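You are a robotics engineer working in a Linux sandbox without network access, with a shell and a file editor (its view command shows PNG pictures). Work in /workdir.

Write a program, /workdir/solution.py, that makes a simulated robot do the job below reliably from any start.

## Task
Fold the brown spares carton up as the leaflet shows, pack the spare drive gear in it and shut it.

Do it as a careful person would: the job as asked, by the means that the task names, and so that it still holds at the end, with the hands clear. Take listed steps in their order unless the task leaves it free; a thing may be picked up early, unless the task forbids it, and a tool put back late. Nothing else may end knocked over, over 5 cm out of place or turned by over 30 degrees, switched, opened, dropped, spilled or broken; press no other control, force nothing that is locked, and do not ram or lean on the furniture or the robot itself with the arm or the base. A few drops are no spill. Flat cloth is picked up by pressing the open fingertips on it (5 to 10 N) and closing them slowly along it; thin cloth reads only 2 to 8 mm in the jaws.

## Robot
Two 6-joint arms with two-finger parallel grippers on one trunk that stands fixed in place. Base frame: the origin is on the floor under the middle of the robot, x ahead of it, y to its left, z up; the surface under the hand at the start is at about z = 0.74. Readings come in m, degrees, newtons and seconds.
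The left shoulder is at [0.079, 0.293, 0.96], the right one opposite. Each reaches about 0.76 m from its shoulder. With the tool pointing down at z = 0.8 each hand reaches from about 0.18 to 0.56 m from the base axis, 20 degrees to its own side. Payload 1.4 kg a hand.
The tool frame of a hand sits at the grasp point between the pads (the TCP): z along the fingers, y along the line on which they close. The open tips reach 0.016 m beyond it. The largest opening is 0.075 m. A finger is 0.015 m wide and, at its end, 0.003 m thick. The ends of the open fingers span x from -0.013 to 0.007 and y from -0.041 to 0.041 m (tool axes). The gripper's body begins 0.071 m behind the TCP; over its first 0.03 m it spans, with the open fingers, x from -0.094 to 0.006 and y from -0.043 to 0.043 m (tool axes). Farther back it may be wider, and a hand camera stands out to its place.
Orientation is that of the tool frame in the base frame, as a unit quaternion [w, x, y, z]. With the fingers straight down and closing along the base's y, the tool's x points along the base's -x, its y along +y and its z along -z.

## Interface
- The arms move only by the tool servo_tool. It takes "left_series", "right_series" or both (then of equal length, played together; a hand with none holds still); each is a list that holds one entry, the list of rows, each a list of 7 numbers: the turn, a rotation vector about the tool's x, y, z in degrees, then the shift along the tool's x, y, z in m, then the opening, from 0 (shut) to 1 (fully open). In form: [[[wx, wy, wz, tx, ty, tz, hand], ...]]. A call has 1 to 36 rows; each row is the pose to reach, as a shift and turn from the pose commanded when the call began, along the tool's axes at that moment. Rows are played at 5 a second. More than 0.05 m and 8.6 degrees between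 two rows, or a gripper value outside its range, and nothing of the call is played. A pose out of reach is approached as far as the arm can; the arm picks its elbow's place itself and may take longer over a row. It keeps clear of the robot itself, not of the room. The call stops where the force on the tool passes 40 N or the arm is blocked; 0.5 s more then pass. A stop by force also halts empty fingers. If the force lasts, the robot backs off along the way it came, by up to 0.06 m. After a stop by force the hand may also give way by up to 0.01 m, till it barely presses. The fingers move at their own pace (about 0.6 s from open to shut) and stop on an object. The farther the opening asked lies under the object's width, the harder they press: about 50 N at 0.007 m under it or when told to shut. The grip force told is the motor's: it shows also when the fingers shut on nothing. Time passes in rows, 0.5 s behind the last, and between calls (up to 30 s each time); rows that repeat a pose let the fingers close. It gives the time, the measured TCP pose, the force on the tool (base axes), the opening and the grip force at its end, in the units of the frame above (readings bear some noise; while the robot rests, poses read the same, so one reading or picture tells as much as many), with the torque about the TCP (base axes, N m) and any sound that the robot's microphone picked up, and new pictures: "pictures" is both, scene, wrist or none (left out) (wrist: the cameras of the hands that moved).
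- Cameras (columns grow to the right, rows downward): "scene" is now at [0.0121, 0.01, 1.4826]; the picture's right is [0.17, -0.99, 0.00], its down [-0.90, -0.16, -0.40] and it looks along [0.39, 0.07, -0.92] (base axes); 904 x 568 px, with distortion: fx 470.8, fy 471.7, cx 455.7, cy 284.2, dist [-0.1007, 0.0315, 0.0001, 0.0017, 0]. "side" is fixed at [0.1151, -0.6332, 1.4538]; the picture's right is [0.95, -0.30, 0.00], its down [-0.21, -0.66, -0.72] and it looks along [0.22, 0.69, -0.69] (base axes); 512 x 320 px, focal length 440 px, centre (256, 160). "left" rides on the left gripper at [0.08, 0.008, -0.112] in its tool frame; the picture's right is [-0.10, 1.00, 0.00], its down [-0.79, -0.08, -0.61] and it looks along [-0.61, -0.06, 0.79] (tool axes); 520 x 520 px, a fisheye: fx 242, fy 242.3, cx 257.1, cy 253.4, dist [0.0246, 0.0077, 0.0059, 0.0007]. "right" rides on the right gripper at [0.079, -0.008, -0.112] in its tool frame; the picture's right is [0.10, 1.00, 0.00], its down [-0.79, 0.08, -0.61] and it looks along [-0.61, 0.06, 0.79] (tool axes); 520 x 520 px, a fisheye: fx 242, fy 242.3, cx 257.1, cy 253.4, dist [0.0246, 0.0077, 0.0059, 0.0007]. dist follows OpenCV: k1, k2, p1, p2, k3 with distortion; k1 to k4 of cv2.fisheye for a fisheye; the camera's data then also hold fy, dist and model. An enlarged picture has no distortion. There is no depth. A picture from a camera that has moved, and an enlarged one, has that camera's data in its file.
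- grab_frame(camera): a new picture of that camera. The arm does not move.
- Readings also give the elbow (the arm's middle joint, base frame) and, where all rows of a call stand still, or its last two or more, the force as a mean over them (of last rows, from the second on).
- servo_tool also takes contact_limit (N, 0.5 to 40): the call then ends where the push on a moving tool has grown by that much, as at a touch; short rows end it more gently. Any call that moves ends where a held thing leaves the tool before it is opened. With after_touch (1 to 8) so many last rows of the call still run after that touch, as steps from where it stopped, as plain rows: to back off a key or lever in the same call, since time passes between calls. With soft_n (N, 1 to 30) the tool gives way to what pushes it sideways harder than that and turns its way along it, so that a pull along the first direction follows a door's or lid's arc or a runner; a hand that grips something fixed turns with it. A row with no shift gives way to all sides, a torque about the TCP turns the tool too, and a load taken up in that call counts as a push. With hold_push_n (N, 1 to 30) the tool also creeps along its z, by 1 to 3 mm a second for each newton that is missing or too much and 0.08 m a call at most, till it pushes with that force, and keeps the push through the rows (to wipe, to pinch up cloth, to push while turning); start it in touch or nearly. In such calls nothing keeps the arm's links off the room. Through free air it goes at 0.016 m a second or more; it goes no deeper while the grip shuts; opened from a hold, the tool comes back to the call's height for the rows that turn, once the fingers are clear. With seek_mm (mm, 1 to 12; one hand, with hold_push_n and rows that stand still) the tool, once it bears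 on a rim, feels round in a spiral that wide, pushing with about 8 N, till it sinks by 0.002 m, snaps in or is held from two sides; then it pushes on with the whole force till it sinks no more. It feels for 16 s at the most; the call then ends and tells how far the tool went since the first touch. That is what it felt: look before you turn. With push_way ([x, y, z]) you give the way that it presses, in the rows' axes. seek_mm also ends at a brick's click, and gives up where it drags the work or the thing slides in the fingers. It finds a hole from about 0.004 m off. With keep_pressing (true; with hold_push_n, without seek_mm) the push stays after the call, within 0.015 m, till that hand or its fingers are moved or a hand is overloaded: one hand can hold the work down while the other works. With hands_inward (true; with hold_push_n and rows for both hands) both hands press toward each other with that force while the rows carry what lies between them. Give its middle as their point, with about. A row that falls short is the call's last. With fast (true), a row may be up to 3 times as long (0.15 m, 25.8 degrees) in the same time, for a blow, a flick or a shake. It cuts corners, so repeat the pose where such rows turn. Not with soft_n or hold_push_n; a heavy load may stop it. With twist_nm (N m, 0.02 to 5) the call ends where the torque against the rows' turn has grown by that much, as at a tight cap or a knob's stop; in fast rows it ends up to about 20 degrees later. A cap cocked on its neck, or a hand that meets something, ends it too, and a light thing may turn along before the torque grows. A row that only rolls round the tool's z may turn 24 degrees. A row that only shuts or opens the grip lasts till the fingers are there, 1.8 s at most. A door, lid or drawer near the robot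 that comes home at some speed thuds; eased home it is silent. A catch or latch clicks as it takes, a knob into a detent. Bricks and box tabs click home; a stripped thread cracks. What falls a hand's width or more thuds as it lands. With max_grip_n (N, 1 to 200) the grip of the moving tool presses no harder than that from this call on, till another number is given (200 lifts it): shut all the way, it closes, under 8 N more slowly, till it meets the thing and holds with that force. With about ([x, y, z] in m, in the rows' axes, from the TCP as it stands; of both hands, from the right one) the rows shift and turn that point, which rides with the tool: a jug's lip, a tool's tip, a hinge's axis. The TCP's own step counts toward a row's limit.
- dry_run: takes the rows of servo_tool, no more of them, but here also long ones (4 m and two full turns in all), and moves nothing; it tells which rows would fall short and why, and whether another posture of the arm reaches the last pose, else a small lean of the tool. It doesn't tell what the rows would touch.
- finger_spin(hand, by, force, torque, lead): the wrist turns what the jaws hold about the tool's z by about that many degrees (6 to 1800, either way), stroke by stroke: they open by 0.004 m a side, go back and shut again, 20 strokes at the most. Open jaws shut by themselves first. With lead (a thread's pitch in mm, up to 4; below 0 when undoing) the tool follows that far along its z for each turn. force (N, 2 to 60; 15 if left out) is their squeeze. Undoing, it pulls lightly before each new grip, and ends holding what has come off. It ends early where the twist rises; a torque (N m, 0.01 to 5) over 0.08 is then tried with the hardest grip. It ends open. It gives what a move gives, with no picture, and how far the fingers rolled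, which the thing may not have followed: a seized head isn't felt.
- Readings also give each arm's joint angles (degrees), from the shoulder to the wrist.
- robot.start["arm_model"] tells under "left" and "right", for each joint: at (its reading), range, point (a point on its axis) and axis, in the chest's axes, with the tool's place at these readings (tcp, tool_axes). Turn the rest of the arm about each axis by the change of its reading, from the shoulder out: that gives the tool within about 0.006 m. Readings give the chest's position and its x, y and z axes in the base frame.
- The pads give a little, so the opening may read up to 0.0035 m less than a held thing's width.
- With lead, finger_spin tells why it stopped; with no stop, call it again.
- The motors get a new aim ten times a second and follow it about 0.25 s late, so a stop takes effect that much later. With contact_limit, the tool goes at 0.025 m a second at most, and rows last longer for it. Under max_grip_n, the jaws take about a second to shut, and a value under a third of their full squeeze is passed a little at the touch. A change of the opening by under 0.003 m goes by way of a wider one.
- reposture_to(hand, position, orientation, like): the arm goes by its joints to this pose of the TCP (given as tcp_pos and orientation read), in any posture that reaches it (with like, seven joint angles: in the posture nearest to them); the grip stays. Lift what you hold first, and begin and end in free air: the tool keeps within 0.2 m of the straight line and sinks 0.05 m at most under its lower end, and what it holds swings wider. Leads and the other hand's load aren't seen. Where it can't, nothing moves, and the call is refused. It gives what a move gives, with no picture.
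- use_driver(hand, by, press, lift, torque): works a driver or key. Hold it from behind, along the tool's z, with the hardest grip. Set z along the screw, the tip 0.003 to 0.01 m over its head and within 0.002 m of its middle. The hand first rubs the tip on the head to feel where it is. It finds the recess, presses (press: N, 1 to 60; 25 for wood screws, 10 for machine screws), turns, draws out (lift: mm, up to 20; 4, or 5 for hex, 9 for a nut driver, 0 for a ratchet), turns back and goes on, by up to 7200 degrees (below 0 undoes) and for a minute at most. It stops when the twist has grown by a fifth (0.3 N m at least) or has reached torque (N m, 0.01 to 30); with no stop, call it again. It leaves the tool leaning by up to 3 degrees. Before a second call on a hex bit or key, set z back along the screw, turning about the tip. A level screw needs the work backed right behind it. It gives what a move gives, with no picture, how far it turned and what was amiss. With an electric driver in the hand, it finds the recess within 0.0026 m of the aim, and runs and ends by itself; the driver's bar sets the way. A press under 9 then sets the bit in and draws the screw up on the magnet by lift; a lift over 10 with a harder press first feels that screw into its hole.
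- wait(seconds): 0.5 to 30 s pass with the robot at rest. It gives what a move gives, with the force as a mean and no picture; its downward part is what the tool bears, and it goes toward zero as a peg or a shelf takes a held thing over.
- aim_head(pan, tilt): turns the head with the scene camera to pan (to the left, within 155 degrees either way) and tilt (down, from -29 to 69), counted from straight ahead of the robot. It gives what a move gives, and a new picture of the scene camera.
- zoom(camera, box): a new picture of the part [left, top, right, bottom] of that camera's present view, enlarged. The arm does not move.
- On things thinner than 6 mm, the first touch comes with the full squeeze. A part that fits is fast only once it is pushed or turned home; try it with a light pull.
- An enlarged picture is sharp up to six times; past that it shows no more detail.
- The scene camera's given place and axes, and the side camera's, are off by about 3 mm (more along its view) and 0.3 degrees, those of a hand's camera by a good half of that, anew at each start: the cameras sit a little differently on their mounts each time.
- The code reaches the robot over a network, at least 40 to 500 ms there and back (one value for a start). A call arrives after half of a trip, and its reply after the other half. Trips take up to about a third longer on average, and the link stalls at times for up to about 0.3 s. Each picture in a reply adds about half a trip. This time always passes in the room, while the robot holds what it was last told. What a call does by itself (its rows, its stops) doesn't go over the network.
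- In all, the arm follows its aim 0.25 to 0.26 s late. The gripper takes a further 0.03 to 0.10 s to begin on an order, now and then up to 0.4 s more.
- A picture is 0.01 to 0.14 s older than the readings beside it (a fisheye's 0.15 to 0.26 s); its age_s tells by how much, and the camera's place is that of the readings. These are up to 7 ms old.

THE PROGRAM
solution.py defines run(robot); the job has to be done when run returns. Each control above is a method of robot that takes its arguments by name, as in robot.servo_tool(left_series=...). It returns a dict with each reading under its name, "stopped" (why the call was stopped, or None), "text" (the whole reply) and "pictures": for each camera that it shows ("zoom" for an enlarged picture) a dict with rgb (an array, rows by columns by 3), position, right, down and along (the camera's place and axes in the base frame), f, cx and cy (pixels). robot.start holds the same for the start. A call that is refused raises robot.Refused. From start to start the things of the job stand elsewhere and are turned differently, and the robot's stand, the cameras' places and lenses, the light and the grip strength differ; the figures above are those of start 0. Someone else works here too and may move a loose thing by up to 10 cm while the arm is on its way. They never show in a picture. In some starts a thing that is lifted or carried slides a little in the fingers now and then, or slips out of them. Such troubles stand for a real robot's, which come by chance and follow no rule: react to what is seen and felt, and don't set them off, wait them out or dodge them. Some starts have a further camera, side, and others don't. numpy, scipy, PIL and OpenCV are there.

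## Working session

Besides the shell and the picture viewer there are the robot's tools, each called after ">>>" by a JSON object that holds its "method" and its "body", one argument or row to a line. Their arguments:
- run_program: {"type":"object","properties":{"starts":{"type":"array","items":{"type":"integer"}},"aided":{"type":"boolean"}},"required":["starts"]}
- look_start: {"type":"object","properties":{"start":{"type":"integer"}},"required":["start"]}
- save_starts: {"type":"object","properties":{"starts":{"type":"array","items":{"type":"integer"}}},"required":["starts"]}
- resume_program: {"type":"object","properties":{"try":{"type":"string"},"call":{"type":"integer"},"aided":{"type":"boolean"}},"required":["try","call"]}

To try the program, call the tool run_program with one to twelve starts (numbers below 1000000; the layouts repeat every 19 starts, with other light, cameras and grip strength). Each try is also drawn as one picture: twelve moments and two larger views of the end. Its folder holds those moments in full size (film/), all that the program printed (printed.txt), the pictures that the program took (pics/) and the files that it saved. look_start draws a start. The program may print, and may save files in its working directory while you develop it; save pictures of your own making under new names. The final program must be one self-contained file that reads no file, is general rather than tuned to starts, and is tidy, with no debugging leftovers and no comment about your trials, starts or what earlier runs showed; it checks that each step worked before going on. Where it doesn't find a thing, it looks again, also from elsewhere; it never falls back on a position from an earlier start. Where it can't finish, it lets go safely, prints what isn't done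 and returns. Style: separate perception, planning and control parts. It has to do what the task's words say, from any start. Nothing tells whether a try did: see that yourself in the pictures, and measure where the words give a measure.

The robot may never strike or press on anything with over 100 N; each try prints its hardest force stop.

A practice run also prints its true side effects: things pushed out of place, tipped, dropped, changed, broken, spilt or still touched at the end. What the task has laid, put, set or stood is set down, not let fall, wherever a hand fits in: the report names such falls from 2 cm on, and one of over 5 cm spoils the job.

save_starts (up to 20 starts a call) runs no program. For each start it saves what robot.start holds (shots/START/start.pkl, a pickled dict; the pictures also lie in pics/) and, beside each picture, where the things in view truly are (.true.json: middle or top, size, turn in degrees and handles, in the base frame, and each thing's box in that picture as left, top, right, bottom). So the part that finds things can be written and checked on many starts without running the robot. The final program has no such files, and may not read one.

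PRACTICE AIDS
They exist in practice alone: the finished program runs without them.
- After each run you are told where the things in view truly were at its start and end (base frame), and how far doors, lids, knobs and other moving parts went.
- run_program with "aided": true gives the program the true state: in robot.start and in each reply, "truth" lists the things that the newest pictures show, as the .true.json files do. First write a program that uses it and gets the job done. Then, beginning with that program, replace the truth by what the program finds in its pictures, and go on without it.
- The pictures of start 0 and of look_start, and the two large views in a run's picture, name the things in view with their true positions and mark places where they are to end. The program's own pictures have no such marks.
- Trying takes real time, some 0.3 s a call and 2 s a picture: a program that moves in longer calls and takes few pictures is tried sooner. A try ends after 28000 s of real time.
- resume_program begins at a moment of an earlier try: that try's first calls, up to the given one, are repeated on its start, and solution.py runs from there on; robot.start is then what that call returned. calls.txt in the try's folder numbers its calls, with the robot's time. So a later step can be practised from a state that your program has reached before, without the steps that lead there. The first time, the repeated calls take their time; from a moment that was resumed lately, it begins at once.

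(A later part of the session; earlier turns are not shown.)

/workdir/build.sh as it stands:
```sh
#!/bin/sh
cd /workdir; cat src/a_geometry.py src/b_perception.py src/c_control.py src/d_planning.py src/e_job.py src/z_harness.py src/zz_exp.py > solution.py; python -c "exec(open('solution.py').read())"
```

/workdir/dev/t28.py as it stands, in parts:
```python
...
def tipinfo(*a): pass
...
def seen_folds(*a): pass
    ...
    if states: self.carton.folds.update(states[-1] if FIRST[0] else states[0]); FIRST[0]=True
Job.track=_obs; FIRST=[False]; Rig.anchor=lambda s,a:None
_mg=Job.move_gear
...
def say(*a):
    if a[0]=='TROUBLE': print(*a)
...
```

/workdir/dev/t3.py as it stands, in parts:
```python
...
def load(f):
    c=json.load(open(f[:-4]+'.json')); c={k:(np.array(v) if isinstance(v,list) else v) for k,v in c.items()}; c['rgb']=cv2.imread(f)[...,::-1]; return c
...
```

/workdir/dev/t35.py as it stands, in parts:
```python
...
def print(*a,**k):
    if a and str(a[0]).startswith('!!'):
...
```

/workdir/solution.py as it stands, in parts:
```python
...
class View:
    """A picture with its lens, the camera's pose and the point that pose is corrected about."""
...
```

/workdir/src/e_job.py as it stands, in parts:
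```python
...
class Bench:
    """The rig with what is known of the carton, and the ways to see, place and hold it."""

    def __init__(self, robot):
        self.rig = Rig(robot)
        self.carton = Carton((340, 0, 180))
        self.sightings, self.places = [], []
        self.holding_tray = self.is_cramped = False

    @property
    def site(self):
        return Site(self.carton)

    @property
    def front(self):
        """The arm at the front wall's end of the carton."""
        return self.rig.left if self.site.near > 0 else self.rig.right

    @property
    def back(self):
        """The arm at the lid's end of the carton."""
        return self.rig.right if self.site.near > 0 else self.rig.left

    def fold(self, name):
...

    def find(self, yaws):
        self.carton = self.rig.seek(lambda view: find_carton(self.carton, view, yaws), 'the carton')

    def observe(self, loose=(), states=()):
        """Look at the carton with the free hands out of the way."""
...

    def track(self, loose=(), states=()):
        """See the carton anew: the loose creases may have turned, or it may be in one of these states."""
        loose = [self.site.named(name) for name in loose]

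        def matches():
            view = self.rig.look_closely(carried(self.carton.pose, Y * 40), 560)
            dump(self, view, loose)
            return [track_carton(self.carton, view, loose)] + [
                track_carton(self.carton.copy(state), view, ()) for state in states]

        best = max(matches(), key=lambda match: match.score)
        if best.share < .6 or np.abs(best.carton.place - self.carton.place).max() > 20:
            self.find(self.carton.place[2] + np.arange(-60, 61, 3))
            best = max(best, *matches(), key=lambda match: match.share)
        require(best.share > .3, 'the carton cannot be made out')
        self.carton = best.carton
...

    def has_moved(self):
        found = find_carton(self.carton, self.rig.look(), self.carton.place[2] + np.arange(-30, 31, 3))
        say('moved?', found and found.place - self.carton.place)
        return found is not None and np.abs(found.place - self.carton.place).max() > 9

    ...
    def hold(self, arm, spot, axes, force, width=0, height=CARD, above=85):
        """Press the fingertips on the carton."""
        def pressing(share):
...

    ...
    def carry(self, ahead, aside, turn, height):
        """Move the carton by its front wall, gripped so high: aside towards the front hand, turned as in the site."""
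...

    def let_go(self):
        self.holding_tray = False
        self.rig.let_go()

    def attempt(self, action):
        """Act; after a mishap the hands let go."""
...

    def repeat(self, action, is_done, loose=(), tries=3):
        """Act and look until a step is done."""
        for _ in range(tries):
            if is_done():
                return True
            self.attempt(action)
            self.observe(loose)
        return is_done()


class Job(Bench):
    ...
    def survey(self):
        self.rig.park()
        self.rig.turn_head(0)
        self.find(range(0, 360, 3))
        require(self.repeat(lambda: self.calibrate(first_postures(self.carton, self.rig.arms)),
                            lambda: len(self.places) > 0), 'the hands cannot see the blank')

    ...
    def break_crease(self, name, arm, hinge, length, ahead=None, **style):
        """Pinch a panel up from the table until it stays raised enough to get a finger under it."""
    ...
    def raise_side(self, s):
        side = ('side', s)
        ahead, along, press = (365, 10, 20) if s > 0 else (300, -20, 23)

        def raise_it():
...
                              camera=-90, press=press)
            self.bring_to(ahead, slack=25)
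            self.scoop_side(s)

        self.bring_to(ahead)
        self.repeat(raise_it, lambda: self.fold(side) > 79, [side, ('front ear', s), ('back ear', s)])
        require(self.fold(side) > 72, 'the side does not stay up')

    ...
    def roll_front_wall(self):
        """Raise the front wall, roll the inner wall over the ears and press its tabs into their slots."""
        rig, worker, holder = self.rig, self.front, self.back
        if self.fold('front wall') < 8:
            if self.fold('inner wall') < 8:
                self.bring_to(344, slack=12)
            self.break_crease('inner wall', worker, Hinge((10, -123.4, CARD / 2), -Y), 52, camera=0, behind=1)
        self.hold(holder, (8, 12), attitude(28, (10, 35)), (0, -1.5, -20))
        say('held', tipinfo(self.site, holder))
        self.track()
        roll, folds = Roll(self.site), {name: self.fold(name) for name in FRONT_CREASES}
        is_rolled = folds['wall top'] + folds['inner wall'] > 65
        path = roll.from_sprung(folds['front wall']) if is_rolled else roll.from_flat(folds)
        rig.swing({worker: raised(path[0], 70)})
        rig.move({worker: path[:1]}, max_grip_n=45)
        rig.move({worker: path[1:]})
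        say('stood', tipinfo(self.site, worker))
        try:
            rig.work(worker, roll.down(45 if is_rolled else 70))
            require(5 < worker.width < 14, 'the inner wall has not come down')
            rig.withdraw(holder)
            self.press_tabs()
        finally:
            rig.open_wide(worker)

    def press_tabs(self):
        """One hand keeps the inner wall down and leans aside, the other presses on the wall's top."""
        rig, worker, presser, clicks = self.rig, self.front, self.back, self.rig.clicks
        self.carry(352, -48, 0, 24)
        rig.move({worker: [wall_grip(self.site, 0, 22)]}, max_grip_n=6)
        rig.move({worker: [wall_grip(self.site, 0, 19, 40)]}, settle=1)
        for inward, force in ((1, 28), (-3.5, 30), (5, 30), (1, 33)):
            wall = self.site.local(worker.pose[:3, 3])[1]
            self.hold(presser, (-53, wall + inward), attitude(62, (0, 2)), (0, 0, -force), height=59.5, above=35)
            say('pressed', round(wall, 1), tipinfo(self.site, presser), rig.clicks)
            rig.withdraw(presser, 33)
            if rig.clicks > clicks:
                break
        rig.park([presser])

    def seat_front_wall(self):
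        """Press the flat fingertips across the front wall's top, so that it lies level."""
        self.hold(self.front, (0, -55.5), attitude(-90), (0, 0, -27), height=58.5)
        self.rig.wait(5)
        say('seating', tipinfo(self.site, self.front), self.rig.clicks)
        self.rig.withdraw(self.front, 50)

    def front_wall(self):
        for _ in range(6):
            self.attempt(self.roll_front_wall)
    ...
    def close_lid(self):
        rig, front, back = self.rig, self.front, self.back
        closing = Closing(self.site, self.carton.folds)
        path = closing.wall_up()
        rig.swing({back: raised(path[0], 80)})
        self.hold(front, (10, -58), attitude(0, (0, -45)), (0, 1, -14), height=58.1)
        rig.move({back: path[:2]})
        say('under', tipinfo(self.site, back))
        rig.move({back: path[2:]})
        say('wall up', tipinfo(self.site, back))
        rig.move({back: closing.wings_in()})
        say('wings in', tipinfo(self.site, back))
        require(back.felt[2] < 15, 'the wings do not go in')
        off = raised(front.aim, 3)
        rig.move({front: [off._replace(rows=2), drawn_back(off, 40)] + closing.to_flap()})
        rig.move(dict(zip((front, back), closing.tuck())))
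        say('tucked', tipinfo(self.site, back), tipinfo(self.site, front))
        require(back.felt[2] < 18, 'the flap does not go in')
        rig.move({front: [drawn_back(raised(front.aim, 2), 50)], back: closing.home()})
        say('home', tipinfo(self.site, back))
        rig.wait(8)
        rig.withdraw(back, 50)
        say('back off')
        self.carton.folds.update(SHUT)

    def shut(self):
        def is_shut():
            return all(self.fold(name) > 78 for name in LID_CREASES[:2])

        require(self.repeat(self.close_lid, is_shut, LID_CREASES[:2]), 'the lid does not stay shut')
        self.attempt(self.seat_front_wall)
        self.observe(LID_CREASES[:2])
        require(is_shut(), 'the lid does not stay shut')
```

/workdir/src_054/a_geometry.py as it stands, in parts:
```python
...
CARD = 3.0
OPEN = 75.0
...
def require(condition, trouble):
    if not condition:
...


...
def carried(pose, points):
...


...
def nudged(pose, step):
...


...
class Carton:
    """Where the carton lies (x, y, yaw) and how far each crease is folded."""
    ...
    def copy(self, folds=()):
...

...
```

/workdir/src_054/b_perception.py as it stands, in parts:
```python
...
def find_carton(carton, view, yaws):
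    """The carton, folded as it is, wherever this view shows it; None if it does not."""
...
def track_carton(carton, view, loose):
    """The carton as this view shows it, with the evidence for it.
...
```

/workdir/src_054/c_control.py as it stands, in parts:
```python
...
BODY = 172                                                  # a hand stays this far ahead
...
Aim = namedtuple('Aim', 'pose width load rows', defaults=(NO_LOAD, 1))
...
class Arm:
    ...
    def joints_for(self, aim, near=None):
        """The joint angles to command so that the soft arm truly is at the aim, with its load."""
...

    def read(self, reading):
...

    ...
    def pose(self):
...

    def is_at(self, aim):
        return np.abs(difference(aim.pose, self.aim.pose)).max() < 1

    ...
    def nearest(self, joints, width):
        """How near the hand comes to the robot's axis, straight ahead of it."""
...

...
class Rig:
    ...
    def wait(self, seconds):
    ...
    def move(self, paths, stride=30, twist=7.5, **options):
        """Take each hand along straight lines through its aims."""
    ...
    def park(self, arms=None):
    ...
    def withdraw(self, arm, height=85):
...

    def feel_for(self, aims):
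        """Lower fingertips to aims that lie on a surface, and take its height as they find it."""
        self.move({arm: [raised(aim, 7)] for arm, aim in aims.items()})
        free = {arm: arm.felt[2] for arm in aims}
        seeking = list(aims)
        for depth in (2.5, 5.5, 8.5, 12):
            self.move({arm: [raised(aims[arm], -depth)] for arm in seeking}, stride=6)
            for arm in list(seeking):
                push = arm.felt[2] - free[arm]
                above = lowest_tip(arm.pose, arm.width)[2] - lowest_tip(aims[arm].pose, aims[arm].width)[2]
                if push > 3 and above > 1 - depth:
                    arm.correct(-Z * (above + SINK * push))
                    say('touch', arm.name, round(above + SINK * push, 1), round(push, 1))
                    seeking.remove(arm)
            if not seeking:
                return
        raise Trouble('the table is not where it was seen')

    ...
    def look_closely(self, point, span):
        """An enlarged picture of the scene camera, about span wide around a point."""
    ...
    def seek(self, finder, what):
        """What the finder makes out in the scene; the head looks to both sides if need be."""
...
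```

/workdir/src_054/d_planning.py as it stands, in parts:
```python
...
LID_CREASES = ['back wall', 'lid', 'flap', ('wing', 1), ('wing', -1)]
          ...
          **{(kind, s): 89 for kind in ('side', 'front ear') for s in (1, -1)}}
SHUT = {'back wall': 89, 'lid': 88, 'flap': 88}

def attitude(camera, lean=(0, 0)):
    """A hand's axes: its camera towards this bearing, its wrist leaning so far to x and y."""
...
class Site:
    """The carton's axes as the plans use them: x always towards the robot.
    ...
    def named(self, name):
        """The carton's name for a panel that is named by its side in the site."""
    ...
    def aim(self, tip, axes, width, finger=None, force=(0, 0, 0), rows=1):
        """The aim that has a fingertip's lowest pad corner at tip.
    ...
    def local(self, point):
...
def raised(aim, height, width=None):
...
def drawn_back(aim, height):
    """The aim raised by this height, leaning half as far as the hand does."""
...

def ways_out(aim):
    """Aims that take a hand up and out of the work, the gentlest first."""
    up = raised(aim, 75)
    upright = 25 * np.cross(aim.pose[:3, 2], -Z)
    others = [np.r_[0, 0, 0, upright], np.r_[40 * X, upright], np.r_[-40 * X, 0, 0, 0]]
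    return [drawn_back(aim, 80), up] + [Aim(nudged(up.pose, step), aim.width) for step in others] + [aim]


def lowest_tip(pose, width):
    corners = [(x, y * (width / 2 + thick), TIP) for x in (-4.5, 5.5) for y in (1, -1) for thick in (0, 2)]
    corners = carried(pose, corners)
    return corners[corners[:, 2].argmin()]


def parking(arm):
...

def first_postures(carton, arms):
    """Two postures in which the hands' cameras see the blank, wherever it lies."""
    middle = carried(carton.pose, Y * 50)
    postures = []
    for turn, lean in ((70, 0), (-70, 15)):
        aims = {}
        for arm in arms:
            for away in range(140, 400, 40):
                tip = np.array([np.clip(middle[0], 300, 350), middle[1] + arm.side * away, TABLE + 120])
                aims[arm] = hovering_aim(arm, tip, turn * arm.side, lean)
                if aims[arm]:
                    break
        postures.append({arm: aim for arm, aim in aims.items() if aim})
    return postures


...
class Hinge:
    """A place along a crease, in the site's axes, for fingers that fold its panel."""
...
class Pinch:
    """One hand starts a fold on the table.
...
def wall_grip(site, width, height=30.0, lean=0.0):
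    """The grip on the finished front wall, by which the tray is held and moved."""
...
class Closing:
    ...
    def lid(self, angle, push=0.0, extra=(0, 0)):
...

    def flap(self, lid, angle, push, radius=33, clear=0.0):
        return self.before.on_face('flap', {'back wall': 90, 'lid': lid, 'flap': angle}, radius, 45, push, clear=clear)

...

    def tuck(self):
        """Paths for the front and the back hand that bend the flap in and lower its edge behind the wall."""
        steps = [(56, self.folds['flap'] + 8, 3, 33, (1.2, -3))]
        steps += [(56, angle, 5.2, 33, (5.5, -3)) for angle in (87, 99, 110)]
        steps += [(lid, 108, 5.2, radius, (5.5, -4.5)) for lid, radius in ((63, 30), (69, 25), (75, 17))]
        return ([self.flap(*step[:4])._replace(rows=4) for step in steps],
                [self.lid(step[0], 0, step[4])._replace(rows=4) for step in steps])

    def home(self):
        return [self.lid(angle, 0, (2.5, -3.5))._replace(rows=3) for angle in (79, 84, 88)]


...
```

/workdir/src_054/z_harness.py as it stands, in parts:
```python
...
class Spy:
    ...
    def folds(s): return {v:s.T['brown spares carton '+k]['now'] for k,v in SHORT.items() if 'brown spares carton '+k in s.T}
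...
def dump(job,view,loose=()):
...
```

```bash
cd /workdir; cat > dev/ed.py <<'E'
def sub(p,*pairs):
    s=open(p).read()
    for a,b in pairs:
        assert s.count(a)==1,(p,a,s.count(a))
        s=s.replace(a,b)
    open(p,'w').write(s)
def between(p,a,b,new):
    s=open(p).read(); assert s.count(a)==1,(a,s.count(a)); i=s.index(a); j=s.index(b,i+1)
    open(p,'w').write(s[:i]+new+s[j:])
E
python - <<'E'
exec(open('/workdir/dev/ed.py').read())
between('src/c_control.py','    def let_go(self):','    def feel_for','''    def leave(self, arm):
        """Open a hand a little and draw it back by the first way that is free; whether there was one."""
        here = Aim(arm.pose, min(arm.width + 18, OPEN))
        for away in ways_out(here, arm.side):
            with suppress(Trouble):
                self.move({arm: [raised(Aim(arm.pose, here.width), 1)._replace(rows=4), away]})
                return True
        return False

    def let_go(self):
        """Take both hands out of the work, whatever they were at; one may have to wait for the other."""
        busy = [arm for arm in self.arms if not arm.is_at(parking(arm))]
        busy.sort(key=lambda arm: np.abs(arm.aim.load).sum())
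        for _ in range(2):
            busy = [arm for arm in busy if not self.leave(arm)]

''')
between('src/d_planning.py','def ways_out(aim):','def lowest_tip','''def ways_out(aim, side):
    """Aims that take the hand of this side up and out of the work, the gentlest first."""
    up = raised(aim, 75)
    upright = 25 * np.cross(aim.pose[:3, 2], -Z)
    others = [np.r_[60 * side * Y - 30 * Z, 0, 0, 0], np.r_[0, 0, 0, upright], np.r_[40 * X, upright],
              np.r_[-40 * X, 0, 0, 0]]
    return [drawn_back(aim, 80), up] + [Aim(nudged(up.pose, step), aim.width) for step in others]


''')
sub('src/d_planning.py',
("SHUT = {'back wall': 89, 'lid': 88, 'flap': 88}","AJAR = {'back wall': 48, 'lid': 28, 'flap': 60}\nSHUT = {'back wall': 88, 'lid': 91, 'flap': 87}"),
("def flap(self, lid, angle, push, radius=33, clear=0.0):","def flap(self, lid, angle, push, radius=21, clear=0.0):"))
between('src/d_planning.py','    def tuck(self):','    def home','''    def tuck(self):
        """Aims of the front and the back hand that bend the flap in and lower its edge behind the wall."""
        steps = [(56, self.folds['flap'] + 8, 2, 21, (2, -4)), (56, 90, 3.6, 21, (3.8, -4.8))]
        steps += [(lid, 112, 5, radius, (5.2, -down)) for lid, radius, down in (
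            (57, 21, 5.3), (63, 21, 5), (69, 20, 4.5), (75, 18, 4))]
        return [(self.flap(*step[:4])._replace(rows=4), self.lid(step[0], 0, step[4])) for step in steps]

''')
between('src/e_job.py','    def track(self','    def has_moved','''    def track(self, loose=(), states=()):
        """See the carton anew: it may be in one of these states now, and the loose creases may have turned."""
        loose = [self.site.named(name) for name in loose]
        guesses = [self.carton] + [self.carton.copy(state) for state in states]

        def best_of(cartons):
            view = self.rig.look_closely(carried(cartons[0].pose, Y * 40), 560)
            dump(self, view, loose)
            return max((track_carton(carton, view, loose) for carton in cartons), key=lambda match: match.score)

        def elsewhere(view):
            found = [find_carton(guess, view, guess.place[2] + np.arange(-60, 61, 3)) for guess in guesses]
            return [carton for carton in found if carton] or None

        best = best_of(guesses)
        if best.share < .6 or np.abs(best.carton.place - self.carton.place).max() > 20:
            best = max(best, best_of(self.rig.seek(elsewhere, 'the carton')), key=lambda match: match.share)
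        require(best.share > .3, 'the carton cannot be made out')
        self.carton = best.carton
        say('seen', self.carton.place, round(best.share, 2), seen_folds(self, loose))

''')
sub('src/e_job.py',
('''    def find(self, yaws):
        self.carton = self.rig.seek(lambda view: find_carton(self.carton, view, yaws), 'the carton')

''',''),
("        self.find(range(0, 360, 3))\n","        self.carton = self.rig.seek(lambda view: find_carton(self.carton, view, range(0, 360, 3)), 'the carton')\n"),
('def repeat(self, action, is_done, loose=(), tries=3):','def repeat(self, action, is_done, loose=(), states=(), tries=3):'),
('''            self.attempt(action)
            self.observe(loose)
''','''            self.attempt(action)
            self.observe(loose, states)
'''),
('(0, -1.5, -20))','(0, 0, -17))'),
('''        ahead, along, press = (365, 10, 20) if s > 0 else (300, -20, 23)
''','''        ahead, along, press = (365, 10, 20) if s > 0 else (300, -20, 23)
        hinge = Hinge((s * 76.5, along, CARD / 2), s * X)
        planned = Site(Carton((ahead, 0, 90 + 90 * self.site.near)))
        ahead += room_lacking(self.front, Pinch(planned, hinge, 55, -90, press=press).pressing())
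'''),
('''            self.break_crease(side, self.front, Hinge((s * 76.5, along, CARD / 2), s * X), 55, ahead,
                              camera=-90, press=press)
''','''            self.break_crease(side, self.front, hinge, 55, ahead, camera=-90, press=press)
'''),
('''        rig.move(dict(zip((front, back), closing.tuck())))
        say('tucked', tipinfo(self.site, back), tipinfo(self.site, front))
        require(back.felt[2] < 18, 'the flap does not go in')
''','''        for steering, pushing in closing.tuck():
            rig.move({front: [steering], back: [pushing]})
            say('tuck', tipinfo(self.site, back), tipinfo(self.site, front))
            require(back.lag[2] < 7, 'the flap does not go in')
'''),
("require(back.felt[2] < 15, 'the wings do not go in')","require(back.lag[2] < 7, 'the wings do not go in')"),
('''        rig.wait(8)
''','''        require(back.lag[2] < 7, 'the lid does not go down')
        rig.wait(8)
'''),
('''        say('back off')
        self.carton.folds.update(SHUT)
''','''        say('back off')
'''),
('''        require(self.repeat(self.close_lid, is_shut, LID_CREASES[:2]), 'the lid does not stay shut')
''','''        require(self.repeat(self.close_lid, is_shut, LID_CREASES[:3], (AJAR, SHUT), tries=6),
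                'the lid does not stay shut')
'''),
)
sub('src/c_control.py',('''    def is_at(self, aim):''','''    @property
    def lag(self):
        """How far the hand is from its aim."""
        return self.pose[:3, 3] - self.aim.pose[:3, 3]

    def is_at(self, aim):'''))
sub('src/d_planning.py',('''def first_postures(''','''def room_lacking(arm, aim):
    """How much farther from the robot's body an aim would have to be."""
    joints = arm.joints_for(aim)
    return 0 if joints is None else max(0, BODY + 10 - arm.nearest(joints, aim.width))


def first_postures('''))
between('src/e_job.py','    def press_tabs(self):','    def seat_front_wall','''    def press_tabs(self):
        """One hand keeps the inner wall down and leans aside, the other presses on the wall's top."""
        rig, worker, presser, clicks = self.rig, self.front, self.back, self.rig.clicks
        self.carry(352, -68, -5, 24)
        rig.move({worker: [wall_grip(self.site, 0, 22)]}, max_grip_n=6)
        rig.move({worker: [wall_grip(self.site, 0, 19, 49)]}, settle=1)
        try:
            for inward, force in ((2, 29), (5, 31), (-2, 31), (2, 33), (7, 33), (0, 33)):
                wall = self.site.local(worker.pose[:3, 3])[1]
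                self.hold(presser, (-57, wall + inward), attitude(72, (0, 2)), (0, 0, -force), height=59.5, above=35)
                rig.wait(2)
                say('pressed', round(wall, 1), tipinfo(self.site, presser), rig.clicks)
                rig.withdraw(presser, 33)
                if rig.clicks > clicks:
                    break
        except Trouble:
            rig.leave(presser)
            raise
        finally:
            rig.park([presser])
        rig.move({worker: [wall_grip(self.site, 0, 21)]})
        self.carry(345, -15, 0, 22)

''')
E
sed -i 's/^Job.track=_obs; FIRST=\[False\]/Job.track=_obs; FIRST=[False]/' dev/t28.py; ./build.sh; python dev/t28.py 2>&1 | head -24; (timeout 570 python dev/t46.py 1 "(0,10)" > /tmp/a.txt 2>&1 & timeout 570 python dev/t46.py -1 "(0,10)" > /tmp/b.txt 2>&1; wait); cat /tmp/a.txt; echo; cat /tmp/b.txt
```

```text
178 raising the far side
178 raising the near side
178 folding the front ears in
178 folding the back ears in
178 raising the front wall and rolling it over
!! roll_front_wall:1810 rows 44 gap 11(5, 6) body 228 far 411 margin 35 l5
!! work:847 rows 2 gap 19(0, 1) body 224 far 387 margin 40 l4
!! work:847 rows 2 gap 17(5, 6) body 224 far 388 margin 41 l4
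!! work:847 rows 2 gap 14(5, 6) body 224 far 391 margin 43 l4
!! work:847 rows 2 gap 15(5, 6) body 224 far 393 margin 45 l4
!! work:847 rows 2 gap 17(5, 6) body 224 far 393 margin 46 l4
!! work:847 rows 2 gap 19(5, 6) body 224 far 393 margin 46 l4
!! withdraw:872 rows 5 gap 20(5, 5) body 225 far 390 margin 50 r3
!! roll_front_wall:1810 rows 22 gap 9(0, 1) body 235 far 405 margin 40 l4
!! work:847 rows 2 gap 16(5, 6) body 231 far 398 margin 41 l4
!! work:847 rows 2 gap 18(5, 6) body 231 far 400 margin 42 l4
!! withdraw:872 rows 5 gap 19(5, 1) body 232 far 397 margin 50 r3
178 raising the back wall
178 folding the wings in
178 folding the flap in
!! fold_flap:1905 rows 14 gap 19(5, 6) body 231 far 390 margin 40 r5
!! fold_flap:1907 rows 12 gap 19(5, 6) body 200 far 375 margin 40 r5
178 packing the gear
178 shutting the lid
('roll_front_wall', 1810) gap [-5, -2, -1, 6] (5, 6) med 7 body [228. 231. 232.]
('roll_front_wall', 1813) gap [6, 9, 9, 12] (5, 6) med 14 body [221. 223. 226.]
('roll_front_wall', 1815) gap [14, 18, 20, 20] (5, 5) med 21 body [222. 224. 227.]
('press_tabs', 1829) gap [7, 8, 16, 26] (1, 1) med 30 body [211. 215. 216.]
('press_tabs', 1832) gap [10, 11, 18, 27] (1, 1) med 31 body [362. 362. 362.]
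('lift_back_wall', 1873) gap [13, 17, 20, 20] (5, 0) med 32 body [233. 234. 235.]
('fold_flap', 1905) gap [11, 17, 17, 20] (5, 6) med 24 body [235. 235. 236.]
('fold_flap', 1907) gap [11, 17, 17, 20] (5, 6) med 24 body [200. 201. 201.]

('roll_front_wall', 1810) gap [7, 8, 9, 9] (0, 1) med 12 body [219. 220. 227.]
('roll_front_wall', 1813) gap [8, 11, 11, 13] (0, 1) med 15 body [220. 220. 220.]
('roll_front_wall', 1815) gap [14, 14, 16, 17] (5, 5) med 22 body [222. 223. 224.]
('press_tabs', 1825) gap [280, 284, 285, 289] (5, 2) med 295 body [175. 176. 184.]
('press_tabs', 1840) gap [280, 284, 285, 290] (5, 2) med 294 body [178. 179. 187.]
('lift_back_wall', 1873) gap [6, 6, 8, 9] (5, 0) med 13 body [232. 234. 236.]
('fold_flap', 1905) gap [7, 11, 16, 17] (5, 6) med 18 body [234. 235. 236.]
('fold_flap', 1907) gap [7, 11, 16, 17] (5, 6) med 18 body [201. 203. 203.]
```

```bash
cd /workdir; cat > dev/t48.py <<'E'
import pickle,sys
exec(open('/workdir/solution.py').read())
for f in sys.argv[1:]:
    pic,pose,pivot,place,folds,tf,T,loose=pickle.load(open(f,'rb'))
    c=Carton(place,folds); R=[]; t=time.time()
    for st in ({'back wall':33,'lid':4,'flap':65},AJAR,SHUT):
        m=track_carton(c.copy(st),View(pic,pose.copy(),pivot.copy(),(.5,.05)),LID_CREASES[:3])
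        R.append(f"{m.score:.0f}/{m.share:.2f} {[round(m.carton.folds[k]) for k in LID_CREASES[:3]]} {np.round(m.carton.place-place)}")
    print(f[9:],[round(tf.get(k,0)) for k in ('BW','LID','FL')],*R,round(time.time()-t),sep=' | ')
E
ls runs/054_start{13,18,16}/view3[5-9]*.pkl runs/054_start11/view35*.pkl | xargs python dev/t48.py
```

```text
start11/view351.pkl | [88, 90, 89] | 118/0.63 [86, 89, 66] [ 2. -2.  0.] | 151/0.88 [96, 89, 65] [ 4. -3.  0.] | 139/0.91 [89, 92, 87] [ 0. -0.  0.] | 6
start11/view357.pkl | [88, 92, 86] | 140/0.49 [93, 92, 66] [ 0. -1.  1.] | 147/0.86 [94, 90, 63] [ 3. -2.  1.] | 99/0.81 [87, 90, 87] [-1.  2.  1.] | 6
start13/view352.pkl | [48, 29, 62] | 71/0.45 [49, 27, 65] [ 0. 24.  0.] | 132/0.63 [47, 32, 59] [ 0. 24.  0.] | -163/0.45 [18, 94, -12] [1. 0. 0.] | 5
start13/view354.pkl | [48, 29, 62] | 9/0.40 [47, 25, 65] [ 0.  1. -2.] | 124/0.61 [45, 33, 60] [-0.  2. -1.] | -110/0.36 [-3, 87, -4] [ 0.  2. -1.] | 4
start13/view365.pkl | [48, 29, 50] | 59/0.49 [57, 17, 73] [-3. 16. -1.] | 126/0.61 [49, 29, 55] [-3. 16. -1.] | 12/0.42 [47, 33, 1] [-3. 16. -1.] | 5
start13/view367.pkl | [48, 29, 50] | 96/0.63 [58, 15, 66] [-2. -3. -3.] | 101/0.61 [57, 18, 63] [-2. -3. -3.] | 24/0.55 [-10, 99, -6] [-2. -3. -3.] | 6
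start13/view380.pkl | [8, 32, 63] | 128/0.77 [8, 33, 65] [ 0. -2.  0.] | 95/0.76 [6, 35, 67] [ 0. -2.  0.] | 49/0.61 [6, 36, 49] [ 0. -2.  0.] | 5
start16/view350.pkl | [30, -2, 53] | 302/0.94 [32, -3, 53] [1. 3. 0.] | 299/0.94 [31, -2, 53] [1. 3. 0.] | 188/0.64 [1, 46, 11] [ 1. -1.  0.] | 5
start16/view366.pkl | [48, 30, 64] | 184/0.84 [48, 30, 16] [ -1. -20.  -1.] | 286/0.93 [48, 30, 67] [ -1. -21.  -0.] | 147/0.64 [47, 31, 1] [ -1. -21.  -1.] | 5
start16/view379.pkl | [48, 30, 70] | 263/0.83 [49, 30, 20] [ -2. -26.   1.] | 284/0.91 [48, 31, 74] [ -2. -26.   1.] | -8/0.52 [46, 56, 3] [ -1. -26.   0.] | 5
start16/view381.pkl | [48, 30, 70] | 228/0.86 [49, 31, 16] [-2. -0. -1.] | 288/0.90 [48, 31, 72] [-1. -1. -1.] | 262/0.83 [47, 33, 16] [-2. -1. -1.] | 5
start16/view394.pkl | [87, 88, 91] | 111/0.72 [88, 90, 69] [-0. -1.  0.] | 132/0.80 [94, 94, 60] [ 0. -0.  0.] | 104/0.66 [88, 91, 87] [-0.  0.  1.] | 5
start16/view396.pkl | [87, 88, 91] | 99/0.77 [89, 90, 69] [ 3. -4. -3.] | 138/0.82 [94, 95, 60] [ 2. -3. -3.] | 109/0.74 [88, 91, 87] [ 2. -3. -3.] | 5
start18/view360.pkl | [48, 28, 57] | 247/0.80 [49, 28, 60] [ 0. 24.  0.] | 252/0.81 [49, 28, 59] [ 0. 24.  0.] | 83/0.54 [49, 38, -8] [ 1. 19.  1.] | 5
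start18/view362.pkl | [48, 28, 57] | 96/0.44 [48, 24, 63] [ 0. -4. -3.] | 248/0.79 [48, 29, 59] [ 0. -4. -3.] | 101/0.52 [48, 30, 3] [ 0. -4. -3.] | 4
start18/view375.pkl | [25, 113, 61] | -10/0.50 [67, 98, 96] [ 0. -1.  0.] | 28/0.58 [67, 100, 26] [  0. -16.  -1.] | 25/0.46 [8, 103, 56] [ 1. -5.  2.] | 5
start18/view377.pkl | [25, 113, 61] | -128/0.24 [80, 94, 82] [-5.  4. -3.] | -37/0.52 [60, 98, 44] [-5.  1. -6.] | -44/0.33 [27, 78, 90] [-4.  3. -2.] | 6
start18/view390.pkl | [24, 78, 61] | 25/0.51 [68, 26, 69] [ -3. -12.  -1.] | 135/0.75 [34, 68, 78] [-3. -6. -1.] | 147/0.77 [33, 69, 77] [-2. -5. -1.] | 6
```

```bash
cd /workdir; python - <<'E'
exec(open('/workdir/dev/ed.py').read())
s=open('src/e_job.py').read(); i=s.index('    def shut(self):')
open('src/e_job.py','w').write(s[:i]+'''    def shut(self):
        def is_shut():
            return all(self.fold(name) > 78 for name in LID_CREASES[:2])

        def shut_it():
            self.close_lid()
            self.observe(LID_CREASES[:3], (AJAR, SHUT))
            if is_shut():
                self.carton.folds.update(SHUT)
                self.observe()
                self.seat_front_wall()

        require(self.repeat(shut_it, is_shut, LID_CREASES[:3], (AJAR, SHUT), tries=6), 'the lid does not stay shut')
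''')
E
./build.sh; python dev/t28.py 2>&1 | grep -v '^!!' | tail -5; cp -r src src_055
```

```text
2 raising the back wall
2 folding the wings in
2 folding the flap in
2 packing the gear
2 shutting the lid
```

>>> {"method": "run_program", "body": {
  "starts": [0,4,13,18,1,2,5,6,7,8,9,10],
  "aided": true
}}

```text
start 0: the program ran to its end; ended at 1133 s after 465 calls; force stops 0; side effects: none; picture: runs/055_start0/film.png
truly, at the start (base frame, m): brown spares carton middle [0.26, -0.002, 0.741], turned -152.0 degrees; spare drive gear middle [0.468, 0.241, 0.759], turned 99.0 degrees; brown spares carton inside top [0.261, -0.004, 0.743], turned -152.0 degrees; brown spares carton left front ear middle [0.31, 0.124, 0.741], turned to -0.0 degrees (shut 90.0, open 0.0); brown spares carton back wall middle [0.302, -0.081, 0.741], turned to -0.0 degrees (shut 90.0, open 0.0); brown spares carton left side middle [0.352, 0.047, 0.741], turned to -0.0 degrees (shut 90.0, open 0.0); brown spares carton right back ear middle [0.21, -0.129, 0.741], turned to 0.0 degrees (shut 90.0, open 0.0); brown spares carton right side middle [0.168, -0.052, 0.741], turned to -0.0 degrees (shut 90.0, open 0.0); brown spares carton lid middle [0.342, -0.155, 0.741], turned to -0.0 degrees (shut 90.0, open 0.0); brown spares carton wall top middle [0.203, 0.104, 0.741], turned to -0.0 degrees (shut 90.0, open 0.0); brown spares carton inner wall middle [0.189, 0.13, 0.741], turned to -0.0 degrees (shut 90.0, open 0.0); brown spares carton front wall middle [0.218, 0.076, 0.741], turned to -0.0 degrees (shut 90.0, open 0.0); brown spares carton right lid wing middle [0.263, -0.201, 0.741], turned to 0.0 degrees (shut 90.0, open 0.0); brown spares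 carton left back ear middle [0.393, -0.03, 0.741], turned to 0.0 degrees (shut 90.0, open 0.0); brown spares carton left lid wing middle [0.425, -0.114, 0.741], turned to 0.0 degrees (shut 90.0, open 0.0); brown spares carton right front ear middle [0.127, 0.026, 0.741], turned to -0.0 degrees (shut 90.0, open 0.0)
truly, at the end (base frame, m): brown spares carton middle [0.334, 0.094, 0.741], turned -179.0 degrees; spare drive gear middle [0.338, 0.09, 0.762], turned 108.0 degrees; brown spares carton inside top [0.335, 0.092, 0.743], turned -179.0 degrees; brown spares carton wall top middle [0.333, 0.152, 0.796], turned to 92.6 degrees (shut 90.0, open 0.0); brown spares carton right front ear middle [0.286, 0.151, 0.769], turned to 89.6 degrees (shut 90.0, open 0.0); brown spares carton front wall middle [0.333, 0.156, 0.769], turned to 89.5 degrees (shut 90.0, open 0.0); brown spares carton inner wall middle [0.333, 0.149, 0.769], turned to 87.4 degrees (shut 90.0, open 0.0); brown spares carton lid flap middle [0.333, 0.144, 0.773], turned to 86.6 degrees (shut 90.0, open 0.0); brown spares carton left front ear middle [0.381, 0.153, 0.769], turned to 89.6 degrees (shut 90.0, open 0.0); brown spares carton right side middle [0.258, 0.092, 0.769], turned to 89.6 degrees (shut 90.0, open 0.0); brown spares carton right lid wing middle [0.262, 0.088, 0.776], turned to 89.4 degrees (shut 90.0, open 0.0); brown spares carton lid middle [0.335, 0.087, 0.796], turned to 92.4 degrees (shut 90.0, open 0.0); brown spares carton left lid wing middle [0.407, 0.091, 0.776], turned to 88.7 degrees (shut 90.0, open 0.0); brown spares carton left side middle [0.411, 0.095, 0.769], turned to 89.6 degrees (shut 90.0, open 0.0); notepad middle [0.635, -0.52, 0.744], turned -86.0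 degrees; brown spares carton right back ear middle [0.288, 0.034, 0.769], turned to 89.5 degrees (shut 90.0, open 0.0)
truly, parts that move: brown spares carton left front ear turns from 90 (shut) to 0 (open) degrees: -0 at the start, -9.9 to 146.1 on the way, 89.6 at the end; brown spares carton back wall turns from 90 (shut) to 0 (open) degrees: -0 at the start, -0.9 to 90.5 on the way, 87.7 at the end; brown spares carton left side turns from 90 (shut) to 0 (open) degrees: -0 at the start, -0 to 139.5 on the way, 89.6 at the end; brown spares carton right back ear turns from 90 (shut) to 0 (open) degrees: 0 at the start, -24.7 to 146 on the way, 89.5 at the end; brown spares carton right side turns from 90 (shut) to 0 (open) degrees: -0 at the start, -0 to 145.3 on the way, 89.6 at the end; brown spares carton lid turns from 90 (shut) to 0 (open) degrees: -0 at the start, -0.2 to 92.5 on the way, 92.4 at the end; brown spares carton wall top turns from 90 (shut) to 0 (open) degrees: -0 at the start, -0.5 to 93.1 on the way, 92.6 at the end; brown spares carton inner wall turns from 90 (shut) to 0 (open) degrees: -0 at the start, -0 to 124.1 on the way, 87.4 at the end
end 465 1133.3

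start 4: the program ran to its end; ended at 914 s after 372 calls; force stops 0; side effects: none; picture: runs/055_start4/film.png
truly, at the start (base frame, m): brown spares carton middle [0.289, -0.092, 0.741], turned 165.0 degrees; spare drive gear middle [0.236, 0.158, 0.759], turned -142.0 degrees; brown spares carton inside top [0.288, -0.094, 0.743], turned 165.0 degrees; brown spares carton back wall middle [0.266, -0.178, 0.741], turned to -0.0 degrees (shut 90.0, open 0.0); brown spares carton left back ear middle [0.367, -0.203, 0.741], turned to 0.0 degrees (shut 90.0, open 0.0); brown spares carton left side middle [0.389, -0.118, 0.741], turned to -0.0 degrees (shut 90.0, open 0.0); brown spares carton lid middle [0.245, -0.26, 0.741], turned to -0.0 degrees (shut 90.0, open 0.0); brown spares carton left lid wing middle [0.334, -0.285, 0.741], turned to 0.0 degrees (shut 90.0, open 0.0); brown spares carton right back ear middle [0.166, -0.151, 0.741], turned to 0.0 degrees (shut 90.0, open 0.0); brown spares carton right front ear middle [0.21, 0.019, 0.741], turned to -0.0 degrees (shut 90.0, open 0.0); brown spares carton inner wall middle [0.326, 0.054, 0.741], turned to -0.0 degrees (shut 90.0, open 0.0); brown spares carton right side middle [0.188, -0.066, 0.741], turned to -0.0 degrees (shut 90.0, open 0.0); brown spares carton wall top middle [0.319, 0.024, 0.741], turned to -0.0 degrees (shut 90.0, open 0.0); brown spares carton front wall middle [0.311, -0.006, 0.741], turned to -0.0 degrees (shut 90.0, open 0.0); brown spares carton left front ear middle [0.411, -0.033, 0.741], turned to -0.0 degrees (shut 90.0, open 0.0); brown spares carton right lid wing middle [0.155, -0.239, 0.741], turned to 0.0 degrees (shut 90.0, open 0.0)
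truly, at the end (base frame, m): brown spares carton middle [0.344, 0.032, 0.741], turned -177.0 degrees; spare drive gear middle [0.349, 0.029, 0.762], turned -74.0 degrees; brown spares carton inside top [0.344, 0.03, 0.743], turned -177.0 degrees; brown spares carton wall top middle [0.341, 0.09, 0.796], turned to 92.7 degrees (shut 90.0, open 0.0); brown spares carton right front ear middle [0.294, 0.088, 0.769], turned to 89.6 degrees (shut 90.0, open 0.0); brown spares carton front wall middle [0.341, 0.094, 0.769], turned to 89.5 degrees (shut 90.0, open 0.0); brown spares carton inner wall middle [0.341, 0.087, 0.769], turned to 87.6 degrees (shut 90.0, open 0.0); brown spares carton lid flap middle [0.342, 0.083, 0.771], turned to 85.2 degrees (shut 90.0, open 0.0); brown spares carton left front ear middle [0.388, 0.093, 0.769], turned to 89.6 degrees (shut 90.0, open 0.0); notepad middle [0.635, -0.57, 0.744], turned -86.0 degrees; brown spares carton right back ear middle [0.3, -0.029, 0.769], turned to 89.5 degrees (shut 90.0, open 0.0); brown spares carton back wall middle [0.347, -0.031, 0.769], turned to 87.8 degrees (shut 90.0, open 0.0); brown spares carton left back ear middle [0.394, -0.024, 0.769], turned to 89.5 degrees (shut 90.0, open 0.0); brown spares carton right side middle [0.267, 0.028, 0.769], turned to 89.5 degrees (shut 90.0, open 0.0); brown spares carton right lid wing middle [0.272, 0.024, 0.775], turned to 88.7 degrees (shut 90.0, open 0.0); brown spares carton lid middle [0.344, 0.025, 0.795], turned to 93.5 degrees (shut 90.0, open 0.0)
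truly, parts that move: brown spares carton back wall turns from 90 (shut) to 0 (open) degrees: -0 at the start, -2.1 to 90.4 on the way, 87.8 at the end; brown spares carton left back ear turns from 90 (shut) to 0 (open) degrees: 0 at the start, -7.2 to 145.1 on the way, 89.5 at the end; brown spares carton left side turns from 90 (shut) to 0 (open) degrees: -0 at the start, -0 to 138.2 on the way, 89.5 at the end; brown spares carton lid turns from 90 (shut) to 0 (open) degrees: -0 at the start, -0.2 to 93.5 on the way, 93.5 at the end; brown spares carton left lid wing turns from 90 (shut) to 0 (open) degrees: 0 at the start, 0 to 149.5 on the way, 88.1 at the end; brown spares carton right back ear turns from 90 (shut) to 0 (open) degrees: 0 at the start, -24.1 to 145.7 on the way, 89.5 at the end; brown spares carton right front ear turns from 90 (shut) to 0 (open) degrees: -0 at the start, -24.1 to 145.2 on the way, 89.6 at the end; brown spares carton inner wall turns from 90 (shut) to 0 (open) degrees: -0 at the start, -0 to 122.8 on the way, 87.6 at the end
end 372 913.9

start 13: the program ran to its end; ended at 1140 s after 407 calls; force stops 0; side effects: none; picture: runs/055_start13/film.png
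truly, at the start (base frame, m): brown spares carton middle [0.319, -0.048, 0.741], turned -177.0 degrees; spare drive gear middle [0.301, 0.349, 0.759], turned 88.0 degrees; brown spares carton inside top [0.319, -0.05, 0.743], turned -177.0 degrees; brown spares carton right side middle [0.215, -0.054, 0.741], turned to -0.0 degrees (shut 90.0, open 0.0); brown spares carton back wall middle [0.323, -0.137, 0.741], turned to -0.0 degrees (shut 90.0, open 0.0); brown spares carton right back ear middle [0.22, -0.141, 0.741], turned to 0.0 degrees (shut 90.0, open 0.0); brown spares carton front wall middle [0.314, 0.041, 0.741], turned to -0.0 degrees (shut 90.0, open 0.0); brown spares carton right front ear middle [0.211, 0.034, 0.741], turned to -0.0 degrees (shut 90.0, open 0.0); brown spares carton wall top middle [0.313, 0.072, 0.741], turned to -0.0 degrees (shut 90.0, open 0.0); brown spares carton inner wall middle [0.311, 0.102, 0.741], turned to -0.0 degrees (shut 90.0, open 0.0); brown spares carton left side middle [0.423, -0.043, 0.741], turned to -0.0 degrees (shut 90.0, open 0.0); brown spares carton lid middle [0.328, -0.221, 0.741], turned to -0.0 degrees (shut 90.0, open 0.0); brown spares carton left back ear middle [0.427, -0.13, 0.741], turned to 0.0 degrees (shut 90.0, open 0.0); brown spares carton right lid wing middle [0.236, -0.229, 0.741], turned to 0.0 degrees (shut 90.0, open 0.0); brown spares carton left front ear middle [0.418, 0.045, 0.741], turned to -0.0 degrees (shut 90.0, open 0.0); brown spares carton left lid wing middle [0.42, -0.219, 0.741], turned to 0.0 degrees (shut 90.0, open 0.0)
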